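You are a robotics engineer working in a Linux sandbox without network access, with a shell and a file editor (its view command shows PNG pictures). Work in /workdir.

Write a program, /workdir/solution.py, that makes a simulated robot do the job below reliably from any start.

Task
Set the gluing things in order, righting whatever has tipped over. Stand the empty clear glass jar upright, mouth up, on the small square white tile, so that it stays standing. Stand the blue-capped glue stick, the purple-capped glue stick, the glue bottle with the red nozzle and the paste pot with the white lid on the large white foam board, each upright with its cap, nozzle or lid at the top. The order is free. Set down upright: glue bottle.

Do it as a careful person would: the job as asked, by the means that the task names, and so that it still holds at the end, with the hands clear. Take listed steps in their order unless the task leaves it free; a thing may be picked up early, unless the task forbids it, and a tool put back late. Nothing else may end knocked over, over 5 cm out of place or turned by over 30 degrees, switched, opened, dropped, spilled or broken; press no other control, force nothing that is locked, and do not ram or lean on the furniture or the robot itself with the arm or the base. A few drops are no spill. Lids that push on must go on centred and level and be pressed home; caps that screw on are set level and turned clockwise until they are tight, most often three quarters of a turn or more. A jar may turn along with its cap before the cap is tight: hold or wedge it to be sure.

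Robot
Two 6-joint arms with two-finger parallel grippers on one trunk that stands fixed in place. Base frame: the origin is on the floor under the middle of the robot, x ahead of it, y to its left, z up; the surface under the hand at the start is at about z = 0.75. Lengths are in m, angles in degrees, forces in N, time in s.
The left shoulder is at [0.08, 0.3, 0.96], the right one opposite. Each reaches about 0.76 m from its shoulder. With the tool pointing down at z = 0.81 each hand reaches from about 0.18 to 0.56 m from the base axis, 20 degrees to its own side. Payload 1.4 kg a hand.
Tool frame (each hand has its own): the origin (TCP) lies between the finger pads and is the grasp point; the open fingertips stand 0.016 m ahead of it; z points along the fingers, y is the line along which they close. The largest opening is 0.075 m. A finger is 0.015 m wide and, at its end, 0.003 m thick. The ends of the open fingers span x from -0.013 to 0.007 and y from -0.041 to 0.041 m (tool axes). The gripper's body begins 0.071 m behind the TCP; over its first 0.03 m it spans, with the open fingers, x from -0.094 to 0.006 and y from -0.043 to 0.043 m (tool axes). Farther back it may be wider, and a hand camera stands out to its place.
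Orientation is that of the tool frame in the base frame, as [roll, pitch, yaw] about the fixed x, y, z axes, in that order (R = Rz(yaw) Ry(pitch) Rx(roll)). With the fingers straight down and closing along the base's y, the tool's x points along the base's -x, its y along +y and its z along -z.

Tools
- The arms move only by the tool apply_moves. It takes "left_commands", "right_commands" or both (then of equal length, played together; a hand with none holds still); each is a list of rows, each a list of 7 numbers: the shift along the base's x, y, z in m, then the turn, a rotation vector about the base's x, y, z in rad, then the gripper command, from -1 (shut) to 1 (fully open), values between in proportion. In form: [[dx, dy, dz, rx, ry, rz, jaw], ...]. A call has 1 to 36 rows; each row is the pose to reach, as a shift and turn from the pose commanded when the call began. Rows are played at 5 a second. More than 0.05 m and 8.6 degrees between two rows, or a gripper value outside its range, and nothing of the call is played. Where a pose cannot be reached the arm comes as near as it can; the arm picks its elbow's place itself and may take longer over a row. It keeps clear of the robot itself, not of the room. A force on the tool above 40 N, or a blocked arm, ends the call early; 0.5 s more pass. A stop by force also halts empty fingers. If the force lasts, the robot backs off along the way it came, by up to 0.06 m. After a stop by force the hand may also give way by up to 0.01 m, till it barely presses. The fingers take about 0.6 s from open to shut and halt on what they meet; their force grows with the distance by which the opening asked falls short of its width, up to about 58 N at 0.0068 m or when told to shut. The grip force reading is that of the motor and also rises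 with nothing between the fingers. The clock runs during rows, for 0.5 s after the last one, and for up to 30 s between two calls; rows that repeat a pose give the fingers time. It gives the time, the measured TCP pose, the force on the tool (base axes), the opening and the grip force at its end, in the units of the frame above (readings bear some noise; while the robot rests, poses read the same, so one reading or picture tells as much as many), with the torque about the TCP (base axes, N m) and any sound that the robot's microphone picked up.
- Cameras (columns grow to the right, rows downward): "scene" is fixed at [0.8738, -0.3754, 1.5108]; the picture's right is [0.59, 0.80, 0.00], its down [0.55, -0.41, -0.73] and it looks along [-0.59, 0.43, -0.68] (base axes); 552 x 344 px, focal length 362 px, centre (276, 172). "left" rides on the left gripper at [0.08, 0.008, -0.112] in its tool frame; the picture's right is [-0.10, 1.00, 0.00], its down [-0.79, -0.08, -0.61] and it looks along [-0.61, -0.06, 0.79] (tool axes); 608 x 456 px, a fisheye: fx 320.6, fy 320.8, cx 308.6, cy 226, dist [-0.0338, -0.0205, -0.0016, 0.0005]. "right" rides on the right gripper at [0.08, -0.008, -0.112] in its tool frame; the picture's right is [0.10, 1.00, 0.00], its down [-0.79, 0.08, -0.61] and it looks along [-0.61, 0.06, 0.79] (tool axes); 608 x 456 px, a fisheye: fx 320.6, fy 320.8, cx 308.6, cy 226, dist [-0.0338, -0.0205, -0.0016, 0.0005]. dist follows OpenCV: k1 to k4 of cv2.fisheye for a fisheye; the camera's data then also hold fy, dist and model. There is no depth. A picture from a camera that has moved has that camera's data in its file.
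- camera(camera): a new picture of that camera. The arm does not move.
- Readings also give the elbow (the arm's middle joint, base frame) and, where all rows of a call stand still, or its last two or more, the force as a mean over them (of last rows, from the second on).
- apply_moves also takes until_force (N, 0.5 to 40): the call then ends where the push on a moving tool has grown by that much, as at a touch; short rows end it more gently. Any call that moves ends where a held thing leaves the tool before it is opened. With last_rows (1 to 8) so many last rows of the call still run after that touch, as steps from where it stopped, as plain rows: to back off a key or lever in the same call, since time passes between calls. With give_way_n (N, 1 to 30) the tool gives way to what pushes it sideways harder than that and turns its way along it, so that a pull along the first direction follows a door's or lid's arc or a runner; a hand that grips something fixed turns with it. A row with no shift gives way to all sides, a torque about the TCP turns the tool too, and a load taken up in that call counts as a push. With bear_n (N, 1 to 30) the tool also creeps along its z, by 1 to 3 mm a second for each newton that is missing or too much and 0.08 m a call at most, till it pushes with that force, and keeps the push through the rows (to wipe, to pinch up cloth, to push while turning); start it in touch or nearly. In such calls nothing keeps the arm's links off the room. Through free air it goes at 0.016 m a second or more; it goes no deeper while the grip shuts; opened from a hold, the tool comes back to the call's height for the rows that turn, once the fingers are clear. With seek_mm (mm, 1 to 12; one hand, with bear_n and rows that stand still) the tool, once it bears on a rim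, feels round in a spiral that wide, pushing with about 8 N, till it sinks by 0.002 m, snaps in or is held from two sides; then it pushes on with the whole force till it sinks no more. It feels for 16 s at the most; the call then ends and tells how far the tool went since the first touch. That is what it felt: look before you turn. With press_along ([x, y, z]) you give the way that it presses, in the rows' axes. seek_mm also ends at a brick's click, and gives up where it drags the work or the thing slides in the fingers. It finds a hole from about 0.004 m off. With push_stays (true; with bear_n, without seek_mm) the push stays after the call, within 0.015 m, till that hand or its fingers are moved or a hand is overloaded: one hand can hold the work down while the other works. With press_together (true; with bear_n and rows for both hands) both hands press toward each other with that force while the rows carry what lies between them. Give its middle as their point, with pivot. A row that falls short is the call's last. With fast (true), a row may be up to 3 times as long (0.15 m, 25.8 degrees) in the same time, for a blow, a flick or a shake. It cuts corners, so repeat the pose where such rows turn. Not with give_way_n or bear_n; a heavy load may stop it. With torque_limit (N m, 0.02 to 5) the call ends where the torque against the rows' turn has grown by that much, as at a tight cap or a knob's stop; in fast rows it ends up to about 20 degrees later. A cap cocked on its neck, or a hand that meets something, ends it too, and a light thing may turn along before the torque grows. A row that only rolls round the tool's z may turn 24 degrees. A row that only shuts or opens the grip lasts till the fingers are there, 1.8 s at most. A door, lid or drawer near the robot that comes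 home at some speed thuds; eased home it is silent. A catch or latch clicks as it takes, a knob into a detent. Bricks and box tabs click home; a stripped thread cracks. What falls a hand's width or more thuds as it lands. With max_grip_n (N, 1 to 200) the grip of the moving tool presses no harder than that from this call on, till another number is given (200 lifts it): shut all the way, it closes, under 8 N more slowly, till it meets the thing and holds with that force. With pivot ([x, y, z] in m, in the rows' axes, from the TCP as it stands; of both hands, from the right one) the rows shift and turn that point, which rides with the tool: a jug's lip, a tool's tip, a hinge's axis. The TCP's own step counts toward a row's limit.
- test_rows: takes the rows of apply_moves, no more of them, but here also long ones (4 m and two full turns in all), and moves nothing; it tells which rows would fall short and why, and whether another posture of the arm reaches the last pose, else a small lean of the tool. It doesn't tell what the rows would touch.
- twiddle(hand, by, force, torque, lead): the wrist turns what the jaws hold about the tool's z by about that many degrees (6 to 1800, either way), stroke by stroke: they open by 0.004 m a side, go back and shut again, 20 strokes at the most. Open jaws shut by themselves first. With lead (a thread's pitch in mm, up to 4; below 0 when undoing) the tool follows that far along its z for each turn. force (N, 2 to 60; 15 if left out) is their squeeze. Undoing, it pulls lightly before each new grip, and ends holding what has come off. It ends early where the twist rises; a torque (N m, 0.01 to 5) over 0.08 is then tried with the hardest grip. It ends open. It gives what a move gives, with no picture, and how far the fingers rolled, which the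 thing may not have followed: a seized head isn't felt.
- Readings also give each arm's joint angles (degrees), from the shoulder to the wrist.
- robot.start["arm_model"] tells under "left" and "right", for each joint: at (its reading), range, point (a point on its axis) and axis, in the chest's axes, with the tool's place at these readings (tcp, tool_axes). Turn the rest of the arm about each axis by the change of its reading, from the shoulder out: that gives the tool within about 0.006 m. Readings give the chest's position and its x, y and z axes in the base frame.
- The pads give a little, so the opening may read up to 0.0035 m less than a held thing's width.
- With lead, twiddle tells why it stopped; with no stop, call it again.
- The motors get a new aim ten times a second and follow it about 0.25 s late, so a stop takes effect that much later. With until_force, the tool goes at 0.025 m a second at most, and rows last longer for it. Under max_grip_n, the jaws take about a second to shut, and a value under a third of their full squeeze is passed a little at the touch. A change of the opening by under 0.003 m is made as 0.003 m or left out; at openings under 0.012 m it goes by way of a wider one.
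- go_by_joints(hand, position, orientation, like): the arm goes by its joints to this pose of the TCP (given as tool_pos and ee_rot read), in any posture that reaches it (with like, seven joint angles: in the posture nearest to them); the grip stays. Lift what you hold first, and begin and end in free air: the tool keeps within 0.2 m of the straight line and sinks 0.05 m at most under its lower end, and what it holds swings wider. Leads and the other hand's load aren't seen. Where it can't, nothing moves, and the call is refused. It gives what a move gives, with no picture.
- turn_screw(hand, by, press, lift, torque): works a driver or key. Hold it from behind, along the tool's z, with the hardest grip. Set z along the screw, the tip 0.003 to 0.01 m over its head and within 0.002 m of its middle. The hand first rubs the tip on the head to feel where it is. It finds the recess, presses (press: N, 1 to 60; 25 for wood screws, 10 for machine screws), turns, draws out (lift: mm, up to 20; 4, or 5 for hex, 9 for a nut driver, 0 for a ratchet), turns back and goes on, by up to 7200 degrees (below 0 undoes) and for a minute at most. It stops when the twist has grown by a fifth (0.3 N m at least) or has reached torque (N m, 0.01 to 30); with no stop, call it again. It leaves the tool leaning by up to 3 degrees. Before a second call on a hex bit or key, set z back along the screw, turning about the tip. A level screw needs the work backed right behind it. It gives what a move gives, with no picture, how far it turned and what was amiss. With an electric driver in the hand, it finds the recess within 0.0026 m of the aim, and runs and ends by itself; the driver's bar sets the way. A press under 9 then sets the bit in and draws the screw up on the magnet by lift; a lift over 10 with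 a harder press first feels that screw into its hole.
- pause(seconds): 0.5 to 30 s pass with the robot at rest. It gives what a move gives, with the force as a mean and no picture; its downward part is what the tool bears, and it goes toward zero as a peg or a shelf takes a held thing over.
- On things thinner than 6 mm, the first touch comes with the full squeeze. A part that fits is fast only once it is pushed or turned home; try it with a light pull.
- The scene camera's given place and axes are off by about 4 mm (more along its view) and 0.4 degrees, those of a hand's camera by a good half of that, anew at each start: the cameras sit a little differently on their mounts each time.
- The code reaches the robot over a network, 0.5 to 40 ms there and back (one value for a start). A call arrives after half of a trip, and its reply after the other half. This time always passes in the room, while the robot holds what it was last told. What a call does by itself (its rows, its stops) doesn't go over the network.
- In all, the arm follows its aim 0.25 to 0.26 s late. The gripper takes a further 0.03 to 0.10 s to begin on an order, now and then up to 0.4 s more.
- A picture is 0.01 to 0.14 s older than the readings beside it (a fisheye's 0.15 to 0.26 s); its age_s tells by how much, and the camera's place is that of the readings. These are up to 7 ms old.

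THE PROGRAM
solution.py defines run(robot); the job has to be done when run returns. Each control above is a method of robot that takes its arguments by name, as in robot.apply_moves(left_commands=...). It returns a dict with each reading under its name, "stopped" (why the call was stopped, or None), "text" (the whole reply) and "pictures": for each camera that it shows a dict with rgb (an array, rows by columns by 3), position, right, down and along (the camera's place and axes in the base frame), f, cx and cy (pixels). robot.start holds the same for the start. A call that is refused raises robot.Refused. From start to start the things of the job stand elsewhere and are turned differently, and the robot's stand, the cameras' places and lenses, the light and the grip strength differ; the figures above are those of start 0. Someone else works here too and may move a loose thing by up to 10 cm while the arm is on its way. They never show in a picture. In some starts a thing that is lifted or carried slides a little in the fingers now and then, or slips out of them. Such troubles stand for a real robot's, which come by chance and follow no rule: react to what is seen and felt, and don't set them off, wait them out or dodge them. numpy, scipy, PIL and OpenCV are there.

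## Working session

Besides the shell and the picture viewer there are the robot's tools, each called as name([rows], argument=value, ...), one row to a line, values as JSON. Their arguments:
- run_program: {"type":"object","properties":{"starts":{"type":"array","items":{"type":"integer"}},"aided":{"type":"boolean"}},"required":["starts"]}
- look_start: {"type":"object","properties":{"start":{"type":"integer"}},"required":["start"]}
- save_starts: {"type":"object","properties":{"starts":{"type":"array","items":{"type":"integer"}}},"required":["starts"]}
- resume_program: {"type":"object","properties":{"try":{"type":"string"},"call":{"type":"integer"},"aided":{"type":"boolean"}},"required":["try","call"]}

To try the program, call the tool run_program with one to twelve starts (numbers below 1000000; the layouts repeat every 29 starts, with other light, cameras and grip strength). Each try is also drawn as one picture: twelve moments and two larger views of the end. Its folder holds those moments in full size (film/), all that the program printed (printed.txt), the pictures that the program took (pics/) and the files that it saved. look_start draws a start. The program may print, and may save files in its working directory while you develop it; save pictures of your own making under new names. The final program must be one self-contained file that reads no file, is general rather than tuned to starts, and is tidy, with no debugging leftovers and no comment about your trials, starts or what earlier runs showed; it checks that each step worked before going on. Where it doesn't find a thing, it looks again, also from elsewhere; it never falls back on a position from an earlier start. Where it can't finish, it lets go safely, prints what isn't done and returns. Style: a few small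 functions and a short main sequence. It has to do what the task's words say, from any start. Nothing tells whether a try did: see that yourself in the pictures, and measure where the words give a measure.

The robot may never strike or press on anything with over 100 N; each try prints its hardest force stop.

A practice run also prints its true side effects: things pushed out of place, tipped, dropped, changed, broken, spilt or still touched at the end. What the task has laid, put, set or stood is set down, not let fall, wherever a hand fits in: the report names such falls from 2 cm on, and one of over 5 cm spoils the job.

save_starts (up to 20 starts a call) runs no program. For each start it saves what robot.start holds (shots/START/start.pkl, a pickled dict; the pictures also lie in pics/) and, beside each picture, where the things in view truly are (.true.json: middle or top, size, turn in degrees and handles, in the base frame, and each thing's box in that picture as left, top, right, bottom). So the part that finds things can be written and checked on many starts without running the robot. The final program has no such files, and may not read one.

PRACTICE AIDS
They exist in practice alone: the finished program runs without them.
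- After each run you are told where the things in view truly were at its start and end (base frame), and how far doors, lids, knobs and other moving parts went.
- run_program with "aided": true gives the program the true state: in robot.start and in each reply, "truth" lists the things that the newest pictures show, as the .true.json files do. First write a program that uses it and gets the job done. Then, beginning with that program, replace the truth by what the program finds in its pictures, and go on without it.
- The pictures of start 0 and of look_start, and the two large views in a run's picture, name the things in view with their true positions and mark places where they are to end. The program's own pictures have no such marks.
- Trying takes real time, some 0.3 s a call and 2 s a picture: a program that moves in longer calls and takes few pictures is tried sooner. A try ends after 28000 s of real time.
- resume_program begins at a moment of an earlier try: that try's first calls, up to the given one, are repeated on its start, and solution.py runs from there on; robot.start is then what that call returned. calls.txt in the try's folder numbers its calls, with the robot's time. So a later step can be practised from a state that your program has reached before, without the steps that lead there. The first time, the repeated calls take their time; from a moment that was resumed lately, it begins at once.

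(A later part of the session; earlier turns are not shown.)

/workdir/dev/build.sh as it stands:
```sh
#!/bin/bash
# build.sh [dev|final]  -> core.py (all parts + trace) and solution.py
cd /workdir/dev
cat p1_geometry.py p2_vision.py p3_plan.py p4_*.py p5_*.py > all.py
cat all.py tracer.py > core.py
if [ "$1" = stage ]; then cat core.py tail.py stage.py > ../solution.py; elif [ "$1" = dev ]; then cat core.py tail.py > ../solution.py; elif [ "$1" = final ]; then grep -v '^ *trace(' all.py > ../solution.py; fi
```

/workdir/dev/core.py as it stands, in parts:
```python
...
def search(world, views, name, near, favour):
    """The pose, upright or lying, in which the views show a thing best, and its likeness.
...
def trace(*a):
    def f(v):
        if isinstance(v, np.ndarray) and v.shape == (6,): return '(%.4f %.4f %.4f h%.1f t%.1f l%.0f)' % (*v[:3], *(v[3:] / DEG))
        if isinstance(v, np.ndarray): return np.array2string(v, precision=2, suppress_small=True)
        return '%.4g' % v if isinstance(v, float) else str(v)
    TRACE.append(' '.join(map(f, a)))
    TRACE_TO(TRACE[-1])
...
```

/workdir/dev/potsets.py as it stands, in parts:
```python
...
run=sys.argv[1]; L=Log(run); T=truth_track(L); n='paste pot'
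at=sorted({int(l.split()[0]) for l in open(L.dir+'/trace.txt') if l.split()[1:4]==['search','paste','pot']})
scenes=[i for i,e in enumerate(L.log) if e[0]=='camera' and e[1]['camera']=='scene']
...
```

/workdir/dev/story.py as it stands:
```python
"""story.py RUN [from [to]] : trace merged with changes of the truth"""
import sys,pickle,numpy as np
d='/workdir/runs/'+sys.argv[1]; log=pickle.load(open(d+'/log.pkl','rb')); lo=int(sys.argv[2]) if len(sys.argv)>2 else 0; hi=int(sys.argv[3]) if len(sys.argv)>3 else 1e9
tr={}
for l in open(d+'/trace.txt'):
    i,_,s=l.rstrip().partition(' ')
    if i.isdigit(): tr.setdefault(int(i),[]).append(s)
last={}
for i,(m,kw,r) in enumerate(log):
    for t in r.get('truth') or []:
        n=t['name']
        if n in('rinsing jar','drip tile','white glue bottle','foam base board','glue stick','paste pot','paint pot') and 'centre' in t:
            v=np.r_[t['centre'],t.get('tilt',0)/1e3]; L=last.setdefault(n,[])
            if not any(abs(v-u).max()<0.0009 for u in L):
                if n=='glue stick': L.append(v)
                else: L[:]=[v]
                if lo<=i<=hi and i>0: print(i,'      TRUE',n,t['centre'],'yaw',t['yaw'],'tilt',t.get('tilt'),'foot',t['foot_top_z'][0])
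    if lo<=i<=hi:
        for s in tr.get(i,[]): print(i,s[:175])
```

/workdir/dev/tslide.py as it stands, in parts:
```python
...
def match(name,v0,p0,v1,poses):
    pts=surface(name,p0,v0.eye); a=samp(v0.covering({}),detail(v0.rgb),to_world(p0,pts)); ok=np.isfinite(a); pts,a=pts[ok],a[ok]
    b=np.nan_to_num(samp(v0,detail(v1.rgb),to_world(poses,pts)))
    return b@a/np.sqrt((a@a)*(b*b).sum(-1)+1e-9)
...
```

run_program(starts=[19,9,2,37], aided=true)

```text
start 19: the program ran to its end; ended at 2967 s after 1095 calls; force stops 0; side effects: paste tipped; glue stick tipped; picture: runs/019_start19/film.png
truly, at the start (base frame, m): rinsing jar middle [0.541, 0.24, 0.782], turned -89.0 degrees; drip tile middle [0.377, 0.125, 0.753], turned 21.0 degrees; white glue bottle middle [0.513, 0.009, 0.837], turned 5.0 degrees; foam base board top [0.38, -0.181, 0.755], turned -90.0 degrees; glue stick middle [0.53, -0.221, 0.791], turned -90.0 degrees; glue stick middle [0.55, -0.131, 0.791], turned -90.0 degrees; paste pot middle [0.39, 0.019, 0.775], turned -90.0 degrees; paint pot lid middle [0.43, 0.239, 0.797], turned -90.0 degrees; paint pot middle [0.43, 0.239, 0.775], turned -90.0 degrees; glue stick cap middle [0.53, -0.221, 0.822], turned -90.0 degrees; foam base board middle [0.38, -0.181, 0.752], turned -90.0 degrees; blue glue stick knob middle [0.53, -0.221, 0.756], turned to -0.0 degrees (shut 0.0, open 720.0); paper swim ring middle [0.585, -0.315, 0.75], its own corners [[0.574, -0.304, 0.75], [0.574, -0.326, 0.75], [0.596, -0.326, 0.75], [0.596, -0.304, 0.75]], 100% lying open; glue stick cap middle [0.55, -0.131, 0.822], turned -90.0 degrees; paper swim ring middle [0.58, -0.385, 0.75], its own corners [[0.569, -0.374, 0.75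], [0.569, -0.396, 0.75], [0.591, -0.396, 0.75], [0.591, -0.374, 0.75]], 100% lying open; purple glue stick knob middle [0.55, -0.131, 0.756], turned to -0.0 degrees (shut 0.0, open 720.0)
truly, at the end (base frame, m): rinsing jar middle [0.379, 0.126, 0.8], turned 30.0 degrees; drip tile middle [0.377, 0.125, 0.753], turned 21.0 degrees; white glue bottle middle [0.381, -0.12, 0.842], turned 16.0 degrees; foam base board top [0.378, -0.186, 0.755], turned -88.0 degrees; glue stick middle [0.416, -0.261, 0.796], turned -88.0 degrees; glue stick middle [0.394, -0.226, 0.765], turned -55.0 degrees; paste pot middle [0.334, -0.234, 0.78], turned 156.0 degrees; glue stick cap middle [0.416, -0.261, 0.827], turned -88.0 degrees; glue stick cap middle [0.369, -0.244, 0.765], turned -55.0 degrees; paint pot lid middle [0.43, 0.239, 0.797], turned -90.0 degrees; blue glue stick knob middle [0.416, -0.261, 0.761], turned to -0.0 degrees (shut 0.0, open 720.0); paste pot lid middle [0.346, -0.216, 0.779], turned 156.0 degrees; paint pot middle [0.43, 0.239, 0.775], turned -90.0 degrees; paper swim ring middle [0.58, -0.385, 0.75], its own corners [[0.569, -0.374, 0.75], [0.569, -0.396, 0.75], [0.591, -0.396, 0.75], [0.591, -0.374, 0.75]], 100% lying open
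truly, parts that move: blue glue stick knob turns from 0 (shut) to 720 (open) degrees: -0 at the start, -0 to -0 on the way, -0 at the end; purple glue stick knob turns from 0 (shut) to 720 (open) degrees: -0 at the start, -0 to -0 on the way, -0 at the end; black binder clip jaw turns from 0 (shut) to 38 (open) degrees: -0 at the start, -0 to -0 on the way, -0 at the end; black binder clip upper wire turns from 0 (shut) to 160 (open) degrees: -0 at the start, -0 to -0 on the way, -0 at the end; hot glue rod slides from 0 (shut) to 45 (open) mm: 0 at the start, 0 to 0 on the way, 0 at the end; black binder clip lower wire turns from 0 (shut) to 160 (open) degrees: -0 at the start, -0 to -0 on the way, -0 at the end; desk lamp switch turns from -12 (shut) to 12 (open) degrees: 12 at the start, 12 to 12 on the way, 12 at the end
Looking again, since staged.
Looking again, since staged.
Looking again, since no hand can get at the purple stick.
Looking again, since no hand can get at the paste pot.
Looking again, since the paste pot is not seen in its place.
Looking again, since the paste pot is not seen in its place.
Looking again, since the paste pot is not seen in its place.
Looking again, since the paste pot is not seen in its place.
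Looking again, since found no clear way.
Looking again, since no hand can get at the purple stick.
Looking again, since no hand can get at the purple stick.
Looking again, since no hand can get at the purple stick.
Looking again, since no hand can get at the purple stick.
Looking again, since no hand can get at the purple stick.
Not done: purple stick, paste pot

start 9: the program ran to its end; ended at 1690 s after 727 calls; force stops 0; side effects: glue stick was dropped, not set down; glue stick was let fall 7 cm into its place; picture: runs/019_start9/film.png
truly, at the start (base frame, m): rinsing jar middle [0.491, 0.218, 0.782], turned -89.0 degrees; drip tile middle [0.258, -0.026, 0.753], turned -175.0 degrees; white glue bottle middle [0.438, -0.011, 0.837], turned 86.0 degrees; foam base board top [0.33, -0.203, 0.755], turned -90.0 degrees; glue stick middle [0.48, -0.243, 0.791], turned -90.0 degrees; glue stick middle [0.5, -0.153, 0.791], turned -90.0 degrees; paste pot middle [0.34, -0.003, 0.775], turned -90.0 degrees; glue stick cap middle [0.48, -0.243, 0.822], turned -90.0 degrees; paint pot lid middle [0.38, 0.217, 0.797], turned -90.0 degrees; paint pot middle [0.38, 0.217, 0.775], turned -90.0 degrees; blue glue stick knob middle [0.48, -0.243, 0.756], turned to -0.0 degrees (shut 0.0, open 720.0); foam base board middle [0.33, -0.203, 0.752], turned -90.0 degrees; paper swim ring middle [0.53, -0.285, 0.75], its own corners [[0.519, -0.274, 0.75], [0.519, -0.296, 0.75], [0.541, -0.296, 0.75], [0.541, -0.274, 0.75]], 100% lying open; glue stick cap middle [0.5, -0.153, 0.822], turned -90.0 degrees; purple glue stick knob middle [0.5, -0.153, 0.756], turned to -0.0 degrees (shut 0.0, open 720.0); wooden parasol stand middle [0.6, -0.245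, 0.763], turned -90.0 degrees
truly, at the end (base frame, m): rinsing jar middle [0.261, -0.034, 0.8], turned -178.0 degrees; drip tile middle [0.258, -0.026, 0.753], turned -175.0 degrees; white glue bottle middle [0.329, -0.134, 0.842], turned 153.0 degrees; foam base board top [0.33, -0.203, 0.755], turned -90.0 degrees; glue stick middle [0.366, -0.278, 0.796], turned -90.0 degrees; glue stick middle [0.367, -0.209, 0.796], turned 108.0 degrees; paste pot middle [0.292, -0.276, 0.78], turned 12.0 degrees; glue stick cap middle [0.366, -0.278, 0.827], turned -90.0 degrees; paste pot lid middle [0.292, -0.276, 0.802], turned 12.0 degrees; blue glue stick knob middle [0.366, -0.278, 0.761], turned to -0.0 degrees (shut 0.0, open 720.0); glue stick cap middle [0.367, -0.209, 0.827], turned 108.0 degrees; paint pot lid middle [0.38, 0.217, 0.797], turned -90.0 degrees; craft paper sheet middle [0.612, 0.585, 0.75], its own corners [[0.511, 0.664, 0.75], [0.503, 0.517, 0.75], [0.713, 0.506, 0.75], [0.721, 0.653, 0.75]], 100% lying open; paint pot middle [0.38, 0.217, 0.775], turned -90.0 degrees; purple glue stick knob middle [0.367, -0.209, 0.761], turned to 0.3 degrees (shut 0.0, open 720.0); foam base board middle [0.33, -0.203, 0.752], turned -90.0 degrees
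truly, parts that move: blue glue stick knob turns from 0 (shut) to 720 (open) degrees: -0 at the start, -0 to -0 on the way, -0 at the end; purple glue stick knob turns from 0 (shut) to 720 (open) degrees: -0 at the start, -0 to 0.3 on the way, 0.3 at the end; hot glue rod slides from 0 (shut) to 45 (open) mm: 0 at the start, 0 to 0 on the way, 0 at the end; black binder clip jaw turns from 0 (shut) to 38 (open) degrees: -0 at the start, -0 to -0 on the way, -0 at the end; black binder clip upper wire turns from 0 (shut) to 160 (open) degrees: -0 at the start, -0 to -0 on the way, -0 at the end; black binder clip lower wire turns from 0 (shut) to 160 (open) degrees: -0 at the start, -0 to -0 on the way, -0 at the end; glue gun switch slides from 0 (shut) to 8 (open) mm: 0 at the start, 0 to 0 on the way, 0 at the end; glue gun trigger slides from 0 (shut) to 10 (open) mm: -0 at the start, -0 to -0 on the way, -0 at the end
Looking again, since staged.
Looking again, since staged.
Looking again, since stopped in row 5 (right hand): the held thing left the tool; the commanded pose is now the measured one.
Looking again, since the paste pot is not seen in its place.
Looking again, since the jar is not seen in its place.
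Looking again, since the paste pot is not seen in its place.
Looking again, since the paste pot is not seen in its place.
All things stand in their places.

start 2: the program ran to its end; ended at 1817 s after 817 calls; force stops 0; side effects: glue stick tipped; pva tipped; pva was dropped, not set down; white glue bottle was let fall 8 cm into its place; picture: runs/019_start2/film.png
truly, at the start (base frame, m): rinsing jar middle [0.591, 0.252, 0.782], turned -89.0 degrees; drip tile middle [0.457, 0.122, 0.753], turned 120.0 degrees; white glue bottle middle [0.562, 0.066, 0.837], turned -178.0 degrees; foam base board top [0.43, -0.169, 0.755], turned -90.0 degrees; glue stick middle [0.58, -0.209, 0.791], turned -90.0 degrees; glue stick middle [0.6, -0.119, 0.791], turned -90.0 degrees; paste pot middle [0.44, 0.031, 0.775], turned -90.0 degrees; paint pot lid middle [0.48, 0.251, 0.797], turned -90.0 degrees; paint pot middle [0.48, 0.251, 0.775], turned -90.0 degrees; foam base board middle [0.43, -0.169, 0.752], turned -90.0 degrees; glue stick cap middle [0.58, -0.209, 0.822], turned -90.0 degrees; blue glue stick knob middle [0.58, -0.209, 0.756], turned to -0.0 degrees (shut 0.0, open 720.0); paper swim ring middle [0.635, -0.315, 0.75], its own corners [[0.624, -0.304, 0.75], [0.624, -0.326, 0.75], [0.646, -0.326, 0.75], [0.646, -0.304, 0.75]], 100% lying open; glue stick cap middle [0.6, -0.119, 0.822], turned -90.0 degrees; paper swim ring middle [0.63, -0.385, 0.75], its own corners [[0.619, -0.374, 0.75], [0.619, -0.396, 0.75], [0.641, -0.396, 0.75], [0.641, -0.374, 0.75]], 100% lying open; paste pot lid middle [0.44, 0.031, 0.797], turned -90.0 degrees
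truly, at the end (base frame, m): rinsing jar middle [0.591, 0.252, 0.782], turned -89.0 degrees; drip tile middle [0.457, 0.122, 0.753], turned 120.0 degrees; white glue bottle middle [0.508, 0.077, 0.782], turned -89.0 degrees; foam base board top [0.43, -0.169, 0.755], turned -90.0 degrees; glue stick middle [0.488, -0.33, 0.76], turned -45.0 degrees; glue stick middle [0.467, -0.177, 0.796], turned -135.0 degrees; paste pot middle [0.4, -0.18, 0.78], turned -91.0 degrees; glue stick cap middle [0.466, -0.352, 0.76], turned -45.0 degrees; paint pot lid middle [0.48, 0.251, 0.797], turned -90.0 degrees; blue glue stick knob middle [0.513, -0.305, 0.76], turned to 0.3 degrees (shut 0.0, open 720.0); paint pot middle [0.48, 0.251, 0.775], turned -90.0 degrees
truly, parts that move: blue glue stick knob turns from 0 (shut) to 720 (open) degrees: -0 at the start, -0 to 0.4 on the way, 0.3 at the end; purple glue stick knob turns from 0 (shut) to 720 (open) degrees: -0 at the start, -0 to -0 on the way, -0 at the end; black binder clip jaw turns from 0 (shut) to 38 (open) degrees: -0 at the start, -0 to -0 on the way, -0 at the end; black binder clip upper wire turns from 0 (shut) to 160 (open) degrees: -0 at the start, -0 to -0 on the way, -0 at the end; black binder clip lower wire turns from 0 (shut) to 160 (open) degrees: -0 at the start, -0 to -0 on the way, -0 at the end
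Looking again, since staged.
Looking again, since the arm did not follow.
Looking again, since the fingers don't hold the bottle well.
Looking again, since the fingers don't hold the bottle well.
Looking again, since the fingers don't hold the bottle well.
Looking again, since the fingers don't hold the bottle well.
Looking again, since the fingers don't hold the bottle well.
Looking again, since the fingers don't hold the bottle well.
Looking again, since no hand can get at the jar.
Looking again, since no hand can get at the jar.
Looking again, since no hand can get at the jar.
Looking again, since no hand can get at the jar.
Looking again, since no hand can get at the jar.
Looking again, since no hand can get at the jar.
Looking again, since no hand can get at the jar.
Not done: blue stick, bottle, jar

start 37: the program ran to its end; ended at 858 s after 428 calls; force stops 0; side effects: none; picture: runs/019_start37/film.png
truly, at the start (base frame, m): rinsing jar middle [0.591, 0.246, 0.782], turned -89.0 degrees; drip tile middle [0.37, 0.158, 0.753], turned -159.0 degrees; white glue bottle middle [0.551, 0.074, 0.837], turned 108.0 degrees; foam base board top [0.43, -0.175, 0.755], turned -90.0 degrees; glue stick middle [0.58, -0.215, 0.791], turned -90.0 degrees; glue stick middle [0.6, -0.125, 0.791], turned -90.0 degrees; paste pot middle [0.44, 0.025, 0.775], turned -90.0 degrees; paint pot lid middle [0.48, 0.245, 0.797], turned -90.0 degrees; paint pot middle [0.48, 0.245, 0.775], turned -90.0 degrees; foam base board middle [0.43, -0.175, 0.752], turned -90.0 degrees; glue stick cap middle [0.58, -0.215, 0.822], turned -90.0 degrees; blue glue stick knob middle [0.58, -0.215, 0.756], turned to -0.0 degrees (shut 0.0, open 720.0);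 paper swim ring middle [0.635, -0.315, 0.75], its own corners [[0.624, -0.304, 0.75], [0.624, -0.326, 0.75], [0.646, -0.326, 0.75], [0.646, -0.304, 0.75]], 100% lying open; glue stick cap middle [0.6, -0.125, 0.822], turned -90.0 degrees; paper swim ring middle [0.63, -0.385, 0.75], its own corners [[0.619, -0.374, 0.75], [0.619, -0.396, 0.75], [0.641, -0.396, 0.75], [0.641, -0.374, 0.75]], 100% lying open; paste pot lid middle [0.44, 0.025, 0.797], turned -90.0 degrees
truly, at the end (base frame, m): rinsing jar middle [0.371, 0.158, 0.8], turned -165.0 degrees; drip tile middle [0.37, 0.158, 0.753], turned -159.0 degrees; white glue bottle middle [0.434, -0.104, 0.842], turned 92.0 degrees; foam base board top [0.43, -0.175, 0.755], turned -90.0 degrees; glue stick middle [0.468, -0.25, 0.796], turned 120.0 degrees; glue stick middle [0.465, -0.184, 0.796], turned -135.0 degrees; paste pot middle [0.399, -0.184, 0.78], turned -90.0 degrees; glue stick cap middle [0.468, -0.25, 0.827], turned 120.0 degrees; paint pot lid middle [0.48, 0.245, 0.797], turned -90.0 degrees; blue glue stick knob middle [0.468, -0.25, 0.761], turned to 0.0 degrees (shut 0.0, open 720.0); paste pot lid middle [0.399, -0.184, 0.802], turned -90.0 degrees
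truly, parts that move: blue glue stick knob turns from 0 (shut) to 720 (open) degrees: -0 at the start, -0 to -0 on the way, 0 at the end; purple glue stick knob turns from 0 (shut) to 720 (open) degrees: -0 at the start, -0 to -0 on the way, -0 at the end; black binder clip upper wire turns from 0 (shut) to 160 (open) degrees: -0 at the start, -0 to -0 on the way, -0 at the end; black binder clip jaw turns from 0 (shut) to 38 (open) degrees: -0 at the start, -0 to -0 on the way, -0 at the end
Looking again, since staged.
Looking again, since staged.
All things stand in their places.
```

```bash
cd /workdir/dev; ./build.sh final; grep -c -i -e stage\' -e staged -e "trace(" ../solution.py; python rep.py 019_start2 | sed -E 's/[0-9]+:mouth 0(, |$)//g' | cut -c1-1800; python story.py 019_start2 40 330 | grep -v -e settle -e "mouth 0$" -e "search [ptj]" -e "search board" | cut -c1-170 | awk 'NR<150'
```

```text
0
019_start2 45:blue/R2 [71 TROUBLE staged] 84:blue/R16 124:blue/R6 178:purp/R2 220:past/R4 254:bott/R4 [283 TROUBLE the arm did not follow] 361:bott/R4 [383 TROUBLE the fingers don't hold the bottle well] 405:bott/R4 [430 TROUBLE the fingers don't hold the bottle well] 470:bott/R4 [496 TROUBLE the fingers don't hold the bottle well] 518:bott/R4 [541 TROUBLE the fingers don't hold the bottle well] 562:bott/R4 [590 TROUBLE the fingers don't hold the bottle well] 611:bott/R4 [636 TROUBLE the fingers don't hold the bottle well] 658:jar/R4907 [658 TROUBLE no hand can get at the jar] 670:jar/R4907 [670 TROUBLE no hand can get at the jar] 682:jar/R4907 [682 TROUBLE no hand can get at the jar] 694:jar/R4907 [694 TROUBLE no hand can get at the jar] 706:jar/R4907 [706 TROUBLE no hand can get at the jar] 718:jar/R4907 [718 TROUBLE no hand can get at the jar] 730:jar/R4907 [730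 TROUBLE no hand can get at the jar] 779:blue/R18
   low 45:mouth 0.511, 84:Sblue* 0.83, 231:past 0.38, 304:Sbott* 0.48, 321:Sbott* 0.50, 341:Sbott 0.48, 365:Sbott 0.50, 418:bott 0.31, 452:Sbott* 0.53, 470:Sbott 0.53, 479:bott 0.38, 486:bott 0.20, 518:Sbott* 0.61, 522:Sbott 0.48, 562:Sbott* 0.57, 566:Sbott 0.52, 568:bott 0.41, 575:bott 0.29, 611:Sbott* 0.55, 615:Sbott 0.48, 658:Sbott* 0.59, 779:Sblue* 0.67, 779:mouth 0.372, 
   held 110:blue 1mm 0.48/0.28, 154:blue 44mm 0.38/0.14
   settles 62, over tol 66, max 11.2
45 search bottle False 0 (0.5617 0.0678 0.7500 h89.6 t0.0 l0) [0.73 0.64 0.62 0.08 0.32 0.29 0.25 0.21]
45 search blue stick False 2 (0.5810 -0.2065 0.7500 h-19.5 t-0.0 l0) [1.06 0.17 1.07 1.07 0.27 0.32 0.12 0.14]
45 mouth 0.511
45 mouth 1.345
45 plan blue stick right 1.946 (0.5814 -0.2071 0.7930 h30.0 t150.0 l0) (0.4666 -0.2424 0.7980 h-30.0 t150.0 l0)
48 search blue stick True 0 (0.5790 -0.2084 0.7500 h12.9 t-0.0 l0) [0.87 0.44 0.1  0.32 0.16 0.47 0.27 0.33 0.44]
50 sight blue stick (0.5814 -0.2071 0.7500 h30.0 t-0.0 l0) (0.5798 -0.2078 0.7492 h30.0 t-0.0 l-0) 0.6377
53 sight blue stick (0.5798 -0.2078 0.7500 h30.0 t-0.0 l-0) (0.5830 -0.2060 0.7464 h30.0 t-0.0 l-0) 0.8019
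56 sight blue stick (0.5830 -0.2060 0.7500 h30.0 t-0.0 l-0) (0.5808 -0.2074 0.7483 h30.0 t-0.0 l-0) 0.5954
62       TRUE glue stick [0.579, -0.208, 0.791] yaw -89.0 tilt 0 foot 0.762
62 grip blue stick 0.0194
65       TRUE glue stick [0.58, -0.208, 0.83] yaw -89.0 tilt 0 foot 0.801
65 STAGE blue stick [2692.64 1649.16 2258.      1.1 ]
66       TRUE glue stick [0.586, -0.209, 0.844] yaw -107.0 tilt 62 foot 0.819
67       TRUE glue stick [0.543, -0.215, 0.763] yaw -113.0 tilt 86 foot 0.746
71 TROUBLE staged
84 search blue stick True 5 (0.5840 -0.2286 0.7600 h159.1 t90.0 l-0) [0.24 0.08 0.12 0.11 0.04 0.83 0.49 0.55 0.31]
84 plan blue stick right 16.39 (0.5391 -0.2114 0.7716 h-20.9 t165.0 l0) (0.4843 -0.3357 0.7716 h45.0 t165.0 l0)
87 search blue stick True 0 (0.5855 -0.2275 0.7600 h160.9 t90.0 l-0) [1.24 0.39 0.19 0.11 0.01 0.84 0.61 0.6  0.34]
89 sight blue stick (0.5840 -0.2286 0.7600 h-20.9 t-90.0 l0) (0.5843 -0.2274 0.7618 h-19.3 t-90.0 l0) 0.8494
92 sight blue stick (0.5843 -0.2274 0.7600 h-19.3 t-90.0 l0) (0.5852 -0.2290 0.7612 h-19.2 t-90.0 l0) 0.8789
99 sight blue stick (0.5852 -0.2290 0.7600 h-19.2 t-90.0 l0) (0.5860 -0.2294 0.7603 h-19.1 t-90.0 l0) 0.9309
100       TRUE glue stick [0.544, -0.214, 0.763] yaw -113.0 tilt 86 foot 0.747
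100 grip blue stick 0.0194
103       TRUE glue stick [0.542, -0.214, 0.8] yaw -113.0 tilt 86 foot 0.783
104       TRUE glue stick [0.544, -0.214, 0.803] yaw -113.0 tilt 86 foot 0.787
105       TRUE glue stick [0.544, -0.214, 0.804] yaw -113.0 tilt 86 foot 0.787
106 slide blue stick 0 0.9856 0.7856 0.1505
106 held blue stick (0.5858 -0.2289 0.8007 h-18.8 t-90.0 l0) 19.4
107       TRUE glue stick [0.515, -0.286, 0.804] yaw -83.0 tilt 86 foot 0.788
108       TRUE glue stick [0.516, -0.287, 0.803] yaw -83.0 tilt 86 foot 0.786
110 slide blue stick 1 0.482 0.2752 0.2493
110 held blue stick (0.5592 -0.2788 0.8005 h10.7 t-90.5 l0) 19
111       TRUE glue stick [0.487, -0.331, 0.804] yaw -49.0 tilt 86 foot 0.787
113 slide blue stick 0 0.8231 0.6231 0.3207
113 held blue stick (0.5179 -0.3014 0.8012 h44.9 t-90.3 l1) 19
114       TRUE glue stick [0.488, -0.332, 0.777] yaw -49.0 tilt 86 foot 0.761
115       TRUE glue stick [0.487, -0.332, 0.774] yaw -49.0 tilt 86 foot 0.758
115 lower [ -0.15   0.05 -29.32]
116       TRUE glue stick [0.488, -0.332, 0.771] yaw -49.0 tilt 86 foot 0.755
116 lower [  0.65   0.34 -32.03]
117       TRUE glue stick [0.485, -0.333, 0.765] yaw -50.0 tilt 85 foot 0.748
117 lower [ -2.46  -0.08 -38.26]
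118       TRUE glue stick [0.485, -0.333, 0.763] yaw -50.0 tilt 85 foot 0.746
118 lower [ -2.36   0.32 -40.56]
119       TRUE glue stick [0.487, -0.333, 0.763] yaw -50.0 tilt 86 foot 0.746
119 lower [ -0.65   0.11 -41.08]
120 lower [ -0.36  -0.67 -40.99]
121       TRUE glue stick [0.487, -0.333, 0.76] yaw -45.0 tilt 90 foot 0.746
124 sight blue stick (0.5183 -0.3017 0.7600 h45.0 t-90.0 l0) (0.5158 -0.3035 0.7611 h45.7 t-90.0 l-0) 0.8849
124 plan blue stick right 5.933 (0.4780 -0.3423 0.7677 h45.7 t130.0 l0) (0.4605 -0.2366 0.8092 h120.0 t220.0 l0)
127 search blue stick True 0 (0.5155 -0.3065 0.7600 h44.8 t-90.0 l-0) [1.21 0.3  0.25 0.32 0.25 0.81 0.63 0.63 0.24]
129 sight blue stick (0.5158 -0.3035 0.7600 h45.7 t-90.0 l0) (0.5162 -0.3051 0.7594 h44.8 t-90.0 l-0) 0.8388
133 sight blue stick (0.5162 -0.3051 0.7600 h44.8 t-90.0 l-0) (0.5149 -0.3053 0.7600 h45.1 t-90.0 l-0) 0.8167
137 sight blue stick (0.5149 -0.3053 0.7600 h45.1 t-90.0 l-0) (0.5146 -0.3049 0.7601 h45.1 t-90.0 l-0) 0.4613
139       TRUE glue stick [0.486, -0.332, 0.76] yaw -45.0 tilt 90 foot 0.746
139 grip blue stick 0.0198
142       TRUE glue stick [0.484, -0.331, 0.797] yaw -46.0 tilt 89 foot 0.782
143       TRUE glue stick [0.489, -0.332, 0.802] yaw -45.0 tilt 90 foot 0.788
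144       TRUE glue stick [0.484, -0.331, 0.798] yaw -45.0 tilt 90 foot 0.784
145       TRUE glue stick [0.484, -0.331, 0.799] yaw -45.0 tilt 90 foot 0.784
146       TRUE glue stick [0.488, -0.332, 0.802] yaw -45.0 tilt 90 foot 0.787
149 slide blue stick 0 0.9876 0.7876 0.3344
149 held blue stick (0.5157 -0.3044 0.8017 h45.3 t-90.1 l-0) 19.8
150       TRUE glue stick [0.442, -0.33, 0.821] yaw -54.0 tilt 57 foot 0.794
151       TRUE glue stick [0.442, -0.329, 0.821] yaw -54.0 tilt 57 foot 0.794
152       TRUE glue stick [0.441, -0.329, 0.821] yaw -54.0 tilt 57 foot 0.793
154 slide blue stick 44 0.3813 0.1359 0.3813
154 held blue stick (0.4560 -0.2992 0.7559 h63.8 t-57.2 l-2) 19.8
155       TRUE glue stick [0.44, -0.329, 0.863] yaw -54.0 tilt 57 foot 0.835
157 slide blue stick 0 0.5045 0.3045 0.3691
157 held blue stick (0.4560 -0.2995 0.7986 h63.8 t-57.1 l-2) 19.8
158       TRUE glue stick [0.383, -0.269, 0.87] yaw -41.0 tilt 29 foot 0.838
160 slide blue stick 0 0.9595 0.7595 0.6067
160 held blue stick (0.3849 -0.2705 0.7967 h89.6 t-29.0 l-3) 19.8
161       TRUE glue stick [0.448, -0.211, 0.859] yaw -15.0 tilt 1 foot 0.83
163 slide blue stick 0 0.994 0.794 0.8217
163 held blue stick (0.4652 -0.2424 0.7955 h120.1 t-0.5 l0) 19.8
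163 sight board (0.4293 -0.1683 0.7500 h180.0 t-0.0 l0) (0.4305 -0.1691 0.7496 h180.2 t-0.0 l0) 0.6367
164       TRUE glue stick [0.449, -0.211, 0.83] yaw -14.0 tilt 1 foot 0.801
165       TRUE glue stick [0.447, -0.213, 0.824] yaw -15.0 tilt 1 foot 0.795
165 lower [ -1.31  -1.04 -33.51]
166       TRUE glue stick [0.449, -0.211, 0.821] yaw -14.0 tilt 1 foot 0.792
166 lower [  0.95   0.04 -36.75]
167       TRUE glue stick [0.448, -0.212, 0.818] yaw -14.0 tilt 1 foot 0.789
167 lower [  0.18   0.54 -40.03]
168       TRUE glue stick [0.449, -0.211, 0.815] yaw -15.0 tilt 1 foot 0.785
168 lower [  0.55  -0.3  -43.63]
169       TRUE glue stick [0.448, -0.212, 0.81] yaw -14.0 tilt 1 foot 0.781
169 lower [ -0.7   0.6 -47.7]
170       TRUE glue stick [0.448, -0.212, 0.807] yaw -14.0 tilt 1 foot 0.777
170 lower [ -0.12   0.08 -51.71]
171       TRUE glue stick [0.448, -0.212, 0.8] yaw -15.0 tilt 1 foot 0.771
171 lower [ -0.12  -0.55 -57.6 ]
172       TRUE glue stick [0.448, -0.212, 0.797] yaw -15.0 tilt 1 foot 0.767
172 lower [ -0.22   0.82 -61.91]
173       TRUE glue stick [0.448, -0.212, 0.796] yaw -14.0 tilt 1 foot 0.767
173 lower [  0.08  -0.17 -62.4 ]
174       TRUE glue stick [0.449, -0.212, 0.796] yaw -14.0 tilt 1 foot 0.767
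174 lower [  0.48  -0.36 -62.6 ]
175       TRUE glue stick [0.449, -0.212, 0.796] yaw -14.0 tilt 0 foot 0.767
178 sight blue stick (0.4643 -0.2433 0.7550 h120.0 t0.0 l0) (0.4566 -0.2272 0.7547 h120.0 t0.0 l-0) 0.4435
178 plan purple stick right 2.197 (0.5981 -0.1192 0.7930 h-15.0 t145.0 l0) (0.4643 -0.1733 0.7980 h-60.0 t145.0 l0)
184 sight purple stick (0.5981 -0.1192 0.7500 h-15.0 t-0.0 l0) (0.5958 -0.1160 0.7513 h-15.0 t-0.0 l-0) 0.8225
187 sight purple stick (0.5958 -0.1160 0.7500 h-15.0 t-0.0 l-0) (0.5950 -0.1168 0.7513 h-15.0 t-0.0 l-0) 0.6678
190 sight purple stick (0.5950 -0.1168 0.7500 h-15.0 t-0.0 l-0) (0.5995 -0.1192 0.7492 h-15.0 t-0.0 l0) 0.6052
196       TRUE glue stick [0.599, -0.118, 0.792] yaw -90.0 tilt 0 foot 0.763
196 grip purple stick 0.0194
197       TRUE glue stick [0.6, -0.118, 0.792] yaw -90.0 tilt 0 foot 0.763
199       TRUE glue stick [0.599, -0.119, 0.827] yaw -90.0 tilt 1 foot 0.798
200       TRUE glue stick [0.6, -0.118, 0.833] yaw -90.0 tilt 0 foot 0.804
202 slide purple stick 0 0.9218 0.7218 0.2828
202 held purple stick (0.6001 -0.1187 0.7910 h-15.0 t-0.1 l0) 19.4
203       TRUE glue stick [0.464, -0.175, 0.842] yaw -135.0 tilt 0 foot 0.813
204       TRUE glue stick [0.465, -0.174, 0.842] yaw -135.0 tilt 1 foot 0.813
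206       TRUE glue stick [0.464, -0.174, 0.842] yaw -135.0 tilt 0 foot 0.813
207       TRUE glue stick [0.464, -0.174, 0.842] yaw -135.0 tilt 1 foot 0.813
208 slide purple stick 0 0.9919 0.7919 0.2743
208 held purple stick (0.4641 -0.1733 0.7973 h-60.1 t-0.1 l0) 19.4
208 sight board (0.4293 -0.1683 0.7500 h180.0 t-0.0 l0) (0.4305 -0.1701 0.7486 h179.7 t-0.0 l0) 0.6072
209       TRUE glue stick [0.466, -0.175, 0.84] yaw -136.0 tilt 1 foot 0.811
210       TRUE glue stick [0.467, -0.175, 0.812] yaw -136.0 tilt 1 foot 0.783
211       TRUE glue stick [0.465, -0.177, 0.806] yaw -135.0 tilt 0 foot 0.777
211 lower [ -1.36  -0.49 -33.21]
212       TRUE glue stick [0.466, -0.176, 0.803] yaw -135.0 tilt 0 foot 0.774
212 lower [  0.61  -0.19 -36.65]
213       TRUE glue stick [0.465, -0.177, 0.798] yaw -135.0 tilt 0 foot 0.769
213 lower [ -1.17   0.57 -42.04]
214       TRUE glue stick [0.465, -0.177, 0.796] yaw -135.0 tilt 1 foot 0.767
214 lower [ -0.39  -0.92 -44.36]
215       TRUE glue stick [0.449, -0.213, 0.796] yaw -14.0 tilt 0 foot 0.767
215       TRUE glue stick [0.466, -0.177, 0.796] yaw -135.0 tilt 1 foot 0.767
215 lower [ -0.37  -0.03 -44.14]
216       TRUE glue stick [0.466, -0.177, 0.796] yaw -135.0 tilt 0 foot 0.767
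216 lower [  0.61  -0.32 -44.66]
217       TRUE glue stick [0.417, -0.252, 0.765] yaw -41.0 tilt 90 foot 0.752
217       TRUE glue stick [0.467, -0.177, 0.796] yaw -135.0 tilt 0 foot 0.767
220 sight purple stick (0.4643 -0.1733 0.7550 h-60.0 t0.0 l0) (0.4655 -0.1724 0.7553 h-60.0 t-0.0 l-0) 0.8813
220 plan paste pot right 3.959 (0.4414 0.0314 0.7780 h-30.0 t140.0 l0) (0.3943 -0.1783 0.7830 h-30.0 t140.0 l0)
225 sight paste pot (0.4414 0.0314 0.7500 h-30.0 t0.0 l0) (0.4431 0.0323 0.7493 h-30.0 t0.0 l-0) 0.8952
228 sight paste pot (0.4431 0.0323 0.7500 h-30.0 t0.0 l-0) (0.4395 0.0337 0.7510 h-30.0 t0.0 l-0) 0.8646
231 sight paste pot (0.4395 0.0337 0.7500 h-30.0 t0.0 l-0) (0.4401 0.0334 0.7509 h-30.0 t-0.0 l-0) 0.3751
232       TRUE paste pot [0.439, 0.03, 0.775] yaw -90.0 tilt 0 foot 0.75
232 grip paste pot 0.0513
235       TRUE paste pot [0.437, 0.028, 0.803] yaw -90.0 tilt 1 foot 0.778
236       TRUE paste pot [0.439, 0.03, 0.811] yaw -90.0 tilt 0 foot 0.786
238 slide paste pot 0 0.8065 0.6065 0.1955
238 held paste pot (0.4380 0.0315 0.7878 h-29.6 t0.3 l-1) 51.3
239       TRUE paste pot [0.394, -0.179, 0.826] yaw -90.0 tilt 1 foot 0.8
```

```bash
cd /workdir/dev; cat > slips.py <<'E'
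"""slips.py PREFIX.. : every slip-out: thing, true pose at the stop, and where it was found"""
import sys,glob,re,pickle,numpy as np
TN={'jar':'rinsing jar','bottle':'white glue bottle','paste pot':'paste pot','blue stick':'glue stick','purple stick':'glue stick'}
for d in sorted(sum([glob.glob('/workdir/runs/%s*'%a) for a in sys.argv[1:]],[])):
    T=[l.rstrip().split(' ',1) for l in open(d+'/trace.txt')]; T=[(int(a[0]),a[1]) for a in T if a[0].isdigit() and len(a)>1]
    for k,(i,s) in enumerate(T):
        if s.startswith('STOP') and 'left the tool' in s:
            pi,plan=[(j,t) for j,t in T[:k] if t.startswith('plan')][-1]; n=re.match(r'plan (.*?) (left|right)',plan)[1]
            held=[t for j,t in T[:k] if t.startswith('held') and j>pi]; g=[j for j,t in T[:k] if t.startswith('grip')][-1]
            nxt=[t for j,t in T[k:] if t.startswith('search '+n)][:1]
            print(d[14:],i,n,'stage',len(held),'calls',i-g,re.search(r'\(.*?\)',held[-1])[0] if held else '', '->',re.search(r'\(.*?\)',nxt[0])[0] if nxt else '')
E
python slips.py 012 013 014 015 016 017 018 019; cd ../runs; grep -H " slide " 01[3-9]*/trace.txt | awk '{n=NF; if ($(n-3)>2) print}' | sed 's/\/trace.txt//' 
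```

```text
012_start1 143 paste pot stage 1 calls 7 (0.4350 0.0955 0.7892 h-15.0 t0.1 l0) -> (0.4679 0.1497 0.7500 h-2.0 t0.0 l0)
012_start1 344 paste pot stage 0 calls 3  -> (0.4266 0.1603 0.7514 h8.1 t0.1 l-0)
012_start10 220 jar stage 0 calls 3  -> (0.5072 0.3438 0.7876 h0.5 t88.7 l0)
012_start10 350 jar stage 0 calls 3  -> (0.4055 0.4120 0.7500 h-9.9 t0.0 l-0)
012_start6 186 bottle stage 0 calls 3  -> (0.4502 0.0026 0.7500 h38.5 t-0.0 l-0)
013_start10 223 jar stage 0 calls 3  -> (0.5041 0.3500 0.7830 h0.2 t90.0 l-0)
014_start19 1078 jar stage 0 calls 3  -> (0.4385 0.3574 0.7830 h104.0 t90.0 l0)
014_start19 1079 jar stage 0 calls 4  -> (0.4385 0.3574 0.7830 h104.0 t90.0 l0)
014_start19 1384 jar stage 0 calls 3  -> (0.4624 0.3811 0.7830 h105.2 t90.0 l0)
015_start20 260 jar stage 0 calls 3  -> (0.4685 0.2087 0.7830 h1.9 t90.0 l-0)
015_start20 338 jar stage 0 calls 3  -> (0.4660 0.2206 0.7500 h-22.4 t-0.0 l0)
015_start26 161 paste pot stage 1 calls 7 (0.4409 0.0740 0.7614 h-15.2 t0.2 l-0) -> (0.4864 0.0925 0.7760 h31.6 t90.0 l-0)
015_start26 212 paste pot stage 1 calls 9 (0.4922 0.0956 0.8173 h32.9 t89.8 l-15) -> (0.4682 0.1204 0.7500 h-2.9 t-0.0 l0)
016_start23 151 paste pot stage 1 calls 7 (0.3890 0.1652 0.7900 h-74.7 t0.2 l-0) -> (0.3766 0.1094 0.7500 h-65.9 t0.0 l-0)
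016_start23 239 bottle stage 0 calls 4  -> (0.4939 0.1151 0.7500 h10.3 t-0.0 l0)
017_start2 100 blue stick stage 0 calls 3  -> (0.5748 -0.2204 0.7600 h-12.7 t-90.0 l0)
017_start2 270 bottle stage 0 calls 3  -> (0.5944 0.0710 0.7738 h102.4 t90.0 l0)
017_start9 462 paste pot stage 1 calls 7 (0.3780 -0.0679 0.8168 h104.3 t89.8 l0) -> (0.3762 -0.0131 0.7500 h-1.8 t-0.0 l-0)
018_start32 183 bottle stage 0 calls 4  -> (0.4779 -0.0596 0.7480 h3.5 t-0.0 l-0)
018_start32 273 jar stage 2 calls 13 (0.4907 0.1168 0.8210 h-35.0 t89.7 l0) -> (0.4924 0.0782 0.7890 h-42.3 t90.0 l0)
019_start9 269 bottle stage 0 calls 3  -> (0.4306 -0.0202 0.7480 h-6.9 t-0.0 l-0)
013_start1:148 slide paste pot 3 0.5922 -0.06332 0.1584
015_start20:379 slide paste pot 27 0.4981 0.04058 0.4981
015_start21:164 slide paste pot 5 0.4999 0.07006 0.4999
015_start25:326 slide jar 22 0.1349 -0.008647 0.1349
015_start26:160 slide paste pot 29 0.2682 0.05681 0.2682
015_start26:265 slide bottle 3 0.6623 0.227 0.3287
015_start27:302 slide jar 18 0.2016 0.05184 0.2016
015_start28:270 slide jar 26 0.2171 0.03074 0.2171
019_start2:154 slide blue stick 44 0.3813 0.1359 0.3813
```

```bash
cd /workdir/dev; cat slides.py; python slides.py 01[1-9] 2>&1 | tail -n 40 | cut -c1-200
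```

```text
"""slides.py 011 : true in-hand motion per carry, in the (read) tool frame; lowest true foot while carried"""
import sys,glob,pickle,numpy as np
from scipy.spatial.transform import Rotation as Ro
np.set_printoptions(precision=0,suppress=True,linewidth=220)
N=('rinsing jar','white glue bottle','glue stick','paste pot')
def carries(log):
    cur=None
    for i,(m,kw,r) in enumerate(log):
        if m!='apply_moves': continue
        s='left' if 'left_commands' in kw else 'right'; jaw=kw[s+'_commands'][-1][6]
        if jaw>0:
            if cur: yield cur
            cur=None; continue
        p=np.array(r[s+'_tool_pos']); R=Ro.from_euler('xyz',r[s+'_ee_rot'],degrees=True).as_matrix()
        C=[t for t in r.get('truth') or [] if t['name'] in N and 'centre' in t and (not cur or t['name']==cur[0][1])]
        if not C: continue
        t=min(C,key=lambda t:np.linalg.norm(t['centre']-p)); cur=(cur or [])+[(i,t['name'],(t['centre']-p)@R*1e3,t.get('tilt',0),r[s+'_opening']*1e3,t['centre'],r['stopped'])]
if __name__=='__main__':
  for d in sorted(sum([glob.glob('/workdir/runs/%s*'%a) for a in sys.argv[1:]],[])):
    out=[]
    for c in carries(pickle.load(open(d+'/log.pkl','rb'))):
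        for a,b in zip(c,c[1:]):
            if np.linalg.norm(b[2]-a[2])>7 or abs(b[4]-a[4])>2: out.append('%d %s %s t%d>%d w%.0f>%.0f'%(b[0],b[1].split()[-1],b[2]-a[2],a[3],b[3],a[4],b[4]))
        if 5<c[-1][3]<85: out.append('%d %s RELEASED tilt %d'%(c[-1][0],c[-1][1].split()[-1],c[-1][3]))
    print(d[14:],'; '.join(out))
013_start11 369 jar [ 11. -18.   9.] t90>60 w66>66; 373 jar [28.  1.  5.] t59>33 w66>66; 378 jar [11.  7. -5.] t31>17 w66>66; 381 jar [ 2. 11. -8.] t17>3 w66>66
013_start13 326 jar [-3.  8.  1.] t89>63 w64>64
013_start14 103 stick [-1.  9. -5.] t0>1 w19>19; 149 pot [-3.  5. -5.] t0>1 w50>50; 261 jar [-0. -2. -7.] t90>64 w65>65
013_start15 330 jar [-1. -9.  5.] t90>58 w66>66; 334 jar [  6. -10.   7.] t57>36 w66>66; 338 jar [15. -7. -0.] t35>22 w66>65; 343 jar [ 15.   5. -11.] t21>2 w65>65; 426 pot [-3. 18. -2.] t0>1 w50>50
014_start16 66 stick [-8.  4. -1.] t0>1 w19>19; 107 stick [ 4. -6. -0.] t0>61 w19>19; 107 stick RELEASED tilt 61; 111 stick [30.  4. 63.] t0>0 w0>0; 152 stick [11. -5. 66.] t90>90 w0>0; 189 pot [  2. 
014_start17 65 stick RELEASED tilt 62; 69 stick [-84.  62. 111.] t86>0 w0>0; 272 bottle RELEASED tilt 29; 276 bottle [44.  2. 62.] t0>0 w0>0
014_start18 69 stick [ -3.  10. -14.] t0>61 w19>19; 69 stick RELEASED tilt 61; 73 stick [13.  6. 37.] t0>0 w0>0; 148 stick [2. 1. 8.] t89>62 w19>19; 271 bottle [-5. -2. -6.] t0>28 w29>29; 271 bottle R
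014_start19 106 stick RELEASED tilt 62; 110 stick [28.  1. 63.] t0>0 w0>0; 232 pot RELEASED tilt 62; 236 bottle [48.  3. 51.] t0>0 w0>0; 1078 jar [-32.  -1.  24.] t90>91 w66>45; 1079 jar [-11.   2.   
015_start20 228 bottle [-8. -5.  3.] t2>2 w29>29; 260 jar [ 2. -1. 52.] t91>90 w66>34; 261 jar [ 5. -3.  4.] t90>90 w34>0; 262 jar [ 19. -31.  55.] t90>90 w0>0; 338 jar [10.  1. 47.] t90>0 w65>29; 339
015_start21 113 stick [-6.  1.  5.] t1>2 w19>19; 200 bottle [-7.  0.  5.] t0>1 w29>29; 244 jar [-0.  6.  4.] t91>94 w66>66; 250 jar [-10.  -3.   1.] t96>93 w66>66; 254 jar [-1. -9.  0.] t92>90 w66>66;
015_start22 
015_start24 318 jar [ 6.  5. -1.] t73>58 w66>66; 323 jar [ 4. -5.  5.] t57>34 w66>66; 327 jar [ 2. -9. -0.] t33>3 w66>66
015_start25 319 jar [-10.   1.  47.] t91>8 w65>62; 336 jar [ 9.  0. -0.] t25>35 w62>62; 346 jar [ 7. -1. -4.] t45>44 w62>61; 351 jar [-9.  0.  3.] t44>66 w61>61; 352 jar [-8.  0.  1.] t66>78 w61>61; 5
015_start26 157 pot [23. -0. 19.] t0>2 w50>46; 161 pot [-9. 44. 69.] t1>94 w46>27; 162 pot [-0.  1. -0.] t94>94 w27>0; 163 pot [47. -2. 49.] t94>94 w0>0; 212 pot [ 35. -15.  32.] t92>0 w47>11; 213 pot
015_start27 79 stick [-8. -1. -1.] t4>2 w19>19; 152 pot [-7. 16. -1.] t0>2 w51>51; 191 bottle [ 8.  9. -5.] t0>1 w29>29; 196 bottle [-6. 14. -2.] t1>2 w29>29; 281 jar [ 1. -7.  9.] t90>77 w66>66; 288 
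015_start28 265 jar [ 1. -1. 29.] t91>90 w66>62; 410 jar [-4.  6.  7.] t90>73 w64>64
016_start12 184 bottle [5. 8. 1.] t0>2 w29>29
016_start2 201 bottle [10. 11. -0.] t1>3 w29>29; 292 jar [-3. -0. -7.] t91>64 w66>66; 300 jar [2. 7. 2.] t35>26 w66>66
016_start23 151 pot [35.  7. 26.] t0>0 w50>30; 152 pot [-0. -0.  0.] t0>0 w30>0; 153 pot [49. -1. 51.] t0>0 w0>0; 238 bottle [23.  4. 28.] t0>1 w29>25; 239 bottle [6. 0. 2.] t1>0 w25>10; 240 bottle [0
016_start3 152 pot [ 8.  5. -3.] t0>1 w51>51; 186 bottle [ 1.  9. -2.] t0>2 w29>28; 272 jar [-1. -9.  1.] t90>65 w66>66; 279 jar [ 7. -6.  3.] t63>42 w66>66; 285 jar [12.  1.  3.] t42>24 w66>66; 289 j
016_start4 
016_start5 168 pot [ 7.  7. -0.] t0>1 w51>51; 258 jar [ 3.  6. -3.] t91>90 w65>65; 313 jar [ 7. -2.  0.] t43>23 w65>64; 318 jar [ 7. -1. -2.] t22>1 w64>64
016_start8 251 jar [-7.  6.  4.] t90>92 w66>66; 261 jar [-0. -1.  9.] t90>91 w66>66; 264 jar [ 4. -5.  8.] t91>89 w66>66; 300 jar [2. 4. 9.] t90>69 w64>64; 304 jar [ 8. -2. -1.] t68>46 w64>64
016_start9 141 pot [-7. -0. -2.] t0>2 w51>51; 190 bottle [-3.  7. -1.] t0>1 w29>29; 265 jar [5. 9. 3.] t66>49 w66>66; 269 jar [7. 5. 1.] t49>33 w66>66; 274 jar [ 7. -7. -3.] t32>22 w66>66; 278 jar [-1
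017_start16 64 stick [-8.  2. -1.] t0>1 w19>19; 100 stick [ 3. -6. -1.] t0>61 w19>19; 100 stick RELEASED tilt 61; 104 stick [28.  4. 63.] t0>0 w0>0; 148 stick [ 3. -4.  6.] t62>33 w20>20; 182 pot [-6.
017_start19 109 stick RELEASED tilt 62; 113 stick [29.  2. 62.] t0>0 w0>0; 244 pot RELEASED tilt 32; 248 pot [52.  9. 43.] t85>85 w0>0
017_start2 64 stick RELEASED tilt 62; 68 stick [39. -2. 60.] t0>0 w0>0; 100 stick [34. -4. 15.] t86>85 w19>0; 102 stick [49. -1. 41.] t85>85 w0>0; 225 bottle RELEASED tilt 28; 229 bottle [11. -0.  5.]
017_start9 101 stick [ 1. -2.  8.] t0>62 w19>19; 101 stick RELEASED tilt 62; 105 stick [21.  3. 66.] t0>0 w0>0; 183 stick [-4. -6.  2.] t90>61 w20>20; 188 stick [-2. -6.  6.] t61>31 w20>20; 225 pot [-
018_start29 
018_start30 105 stick [-6. -1.  5.] t0>2 w19>19; 150 pot [ 0. 11.  4.] t1>1 w50>50; 235 jar [-4.  5. -4.] t90>90 w66>66; 275 jar [-5.  0. -5.] t90>69 w66>66; 279 jar [-2.  7.  4.] t68>46 w66>66; 283 j
018_start31 203 bottle [ 9. 11. -0.] t0>2 w29>29; 291 jar [3. 6. 2.] t39>27 w65>65
018_start32 152 pot [ 7.  6. -3.] t0>1 w51>51; 183 bottle [35. -1. 43.] t2>0 w29>0; 185 bottle [48. -6. 59.] t0>0 w0>0; 230 bottle [ 4.  9. -1.] t1>2 w29>28; 273 jar [ 6.  0. 56.] t91>91 w66>22; 274 j
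018_start33 
018_start34 144 pot [7. 6. 1.] t0>1 w51>51; 273 jar [ 3. -7.  5.] t90>55 w65>65; 279 jar [ 6. -3.  2.] t54>31 w65>65; 291 jar [ 4.  6. -5.] t15>2 w65>65
018_start35 
018_start36 104 stick [-9.  2.  3.] t0>2 w19>19; 108 stick [-5. -9.  5.] t2>1 w19>19; 276 jar [ 3. 14. -3.] t90>60 w66>66; 280 jar [-6.  9. -2.] t60>45 w66>66; 283 jar [-12.  -2.  -2.] t45>25 w66>66; 
019_start19 106 stick RELEASED tilt 61; 110 stick [29.  1. 62.] t0>0 w0>0; 149 pot RELEASED tilt 61; 153 pot [49. -0. 47.] t90>90 w0>0; 834 pot RELEASED tilt 83
019_start2 66 stick RELEASED tilt 62; 70 stick [-57.  54.  89.] t86>0 w0>0; 278 bottle RELEASED tilt 26
019_start37 64 stick [-0. -5. -5.] t1>63 w19>19; 64 stick RELEASED tilt 63; 68 stick [34. -2. 62.] t0>0 w0>0; 229 bottle RELEASED tilt 28; 233 bottle [ 8. -4. 15.] t0>0 w0>0; 365 jar [-0.  4. 10.] t91
019_start9 99 stick [ 1. -1.  8.] t1>61 w19>19; 99 stick RELEASED tilt 61; 103 stick [20.  3. 64.] t0>0 w0>0; 222 pot RELEASED tilt 61; 226 bottle [-3.  3. 68.] t0>0 w0>0; 269 bottle [25. -7. 28.] t0>
```

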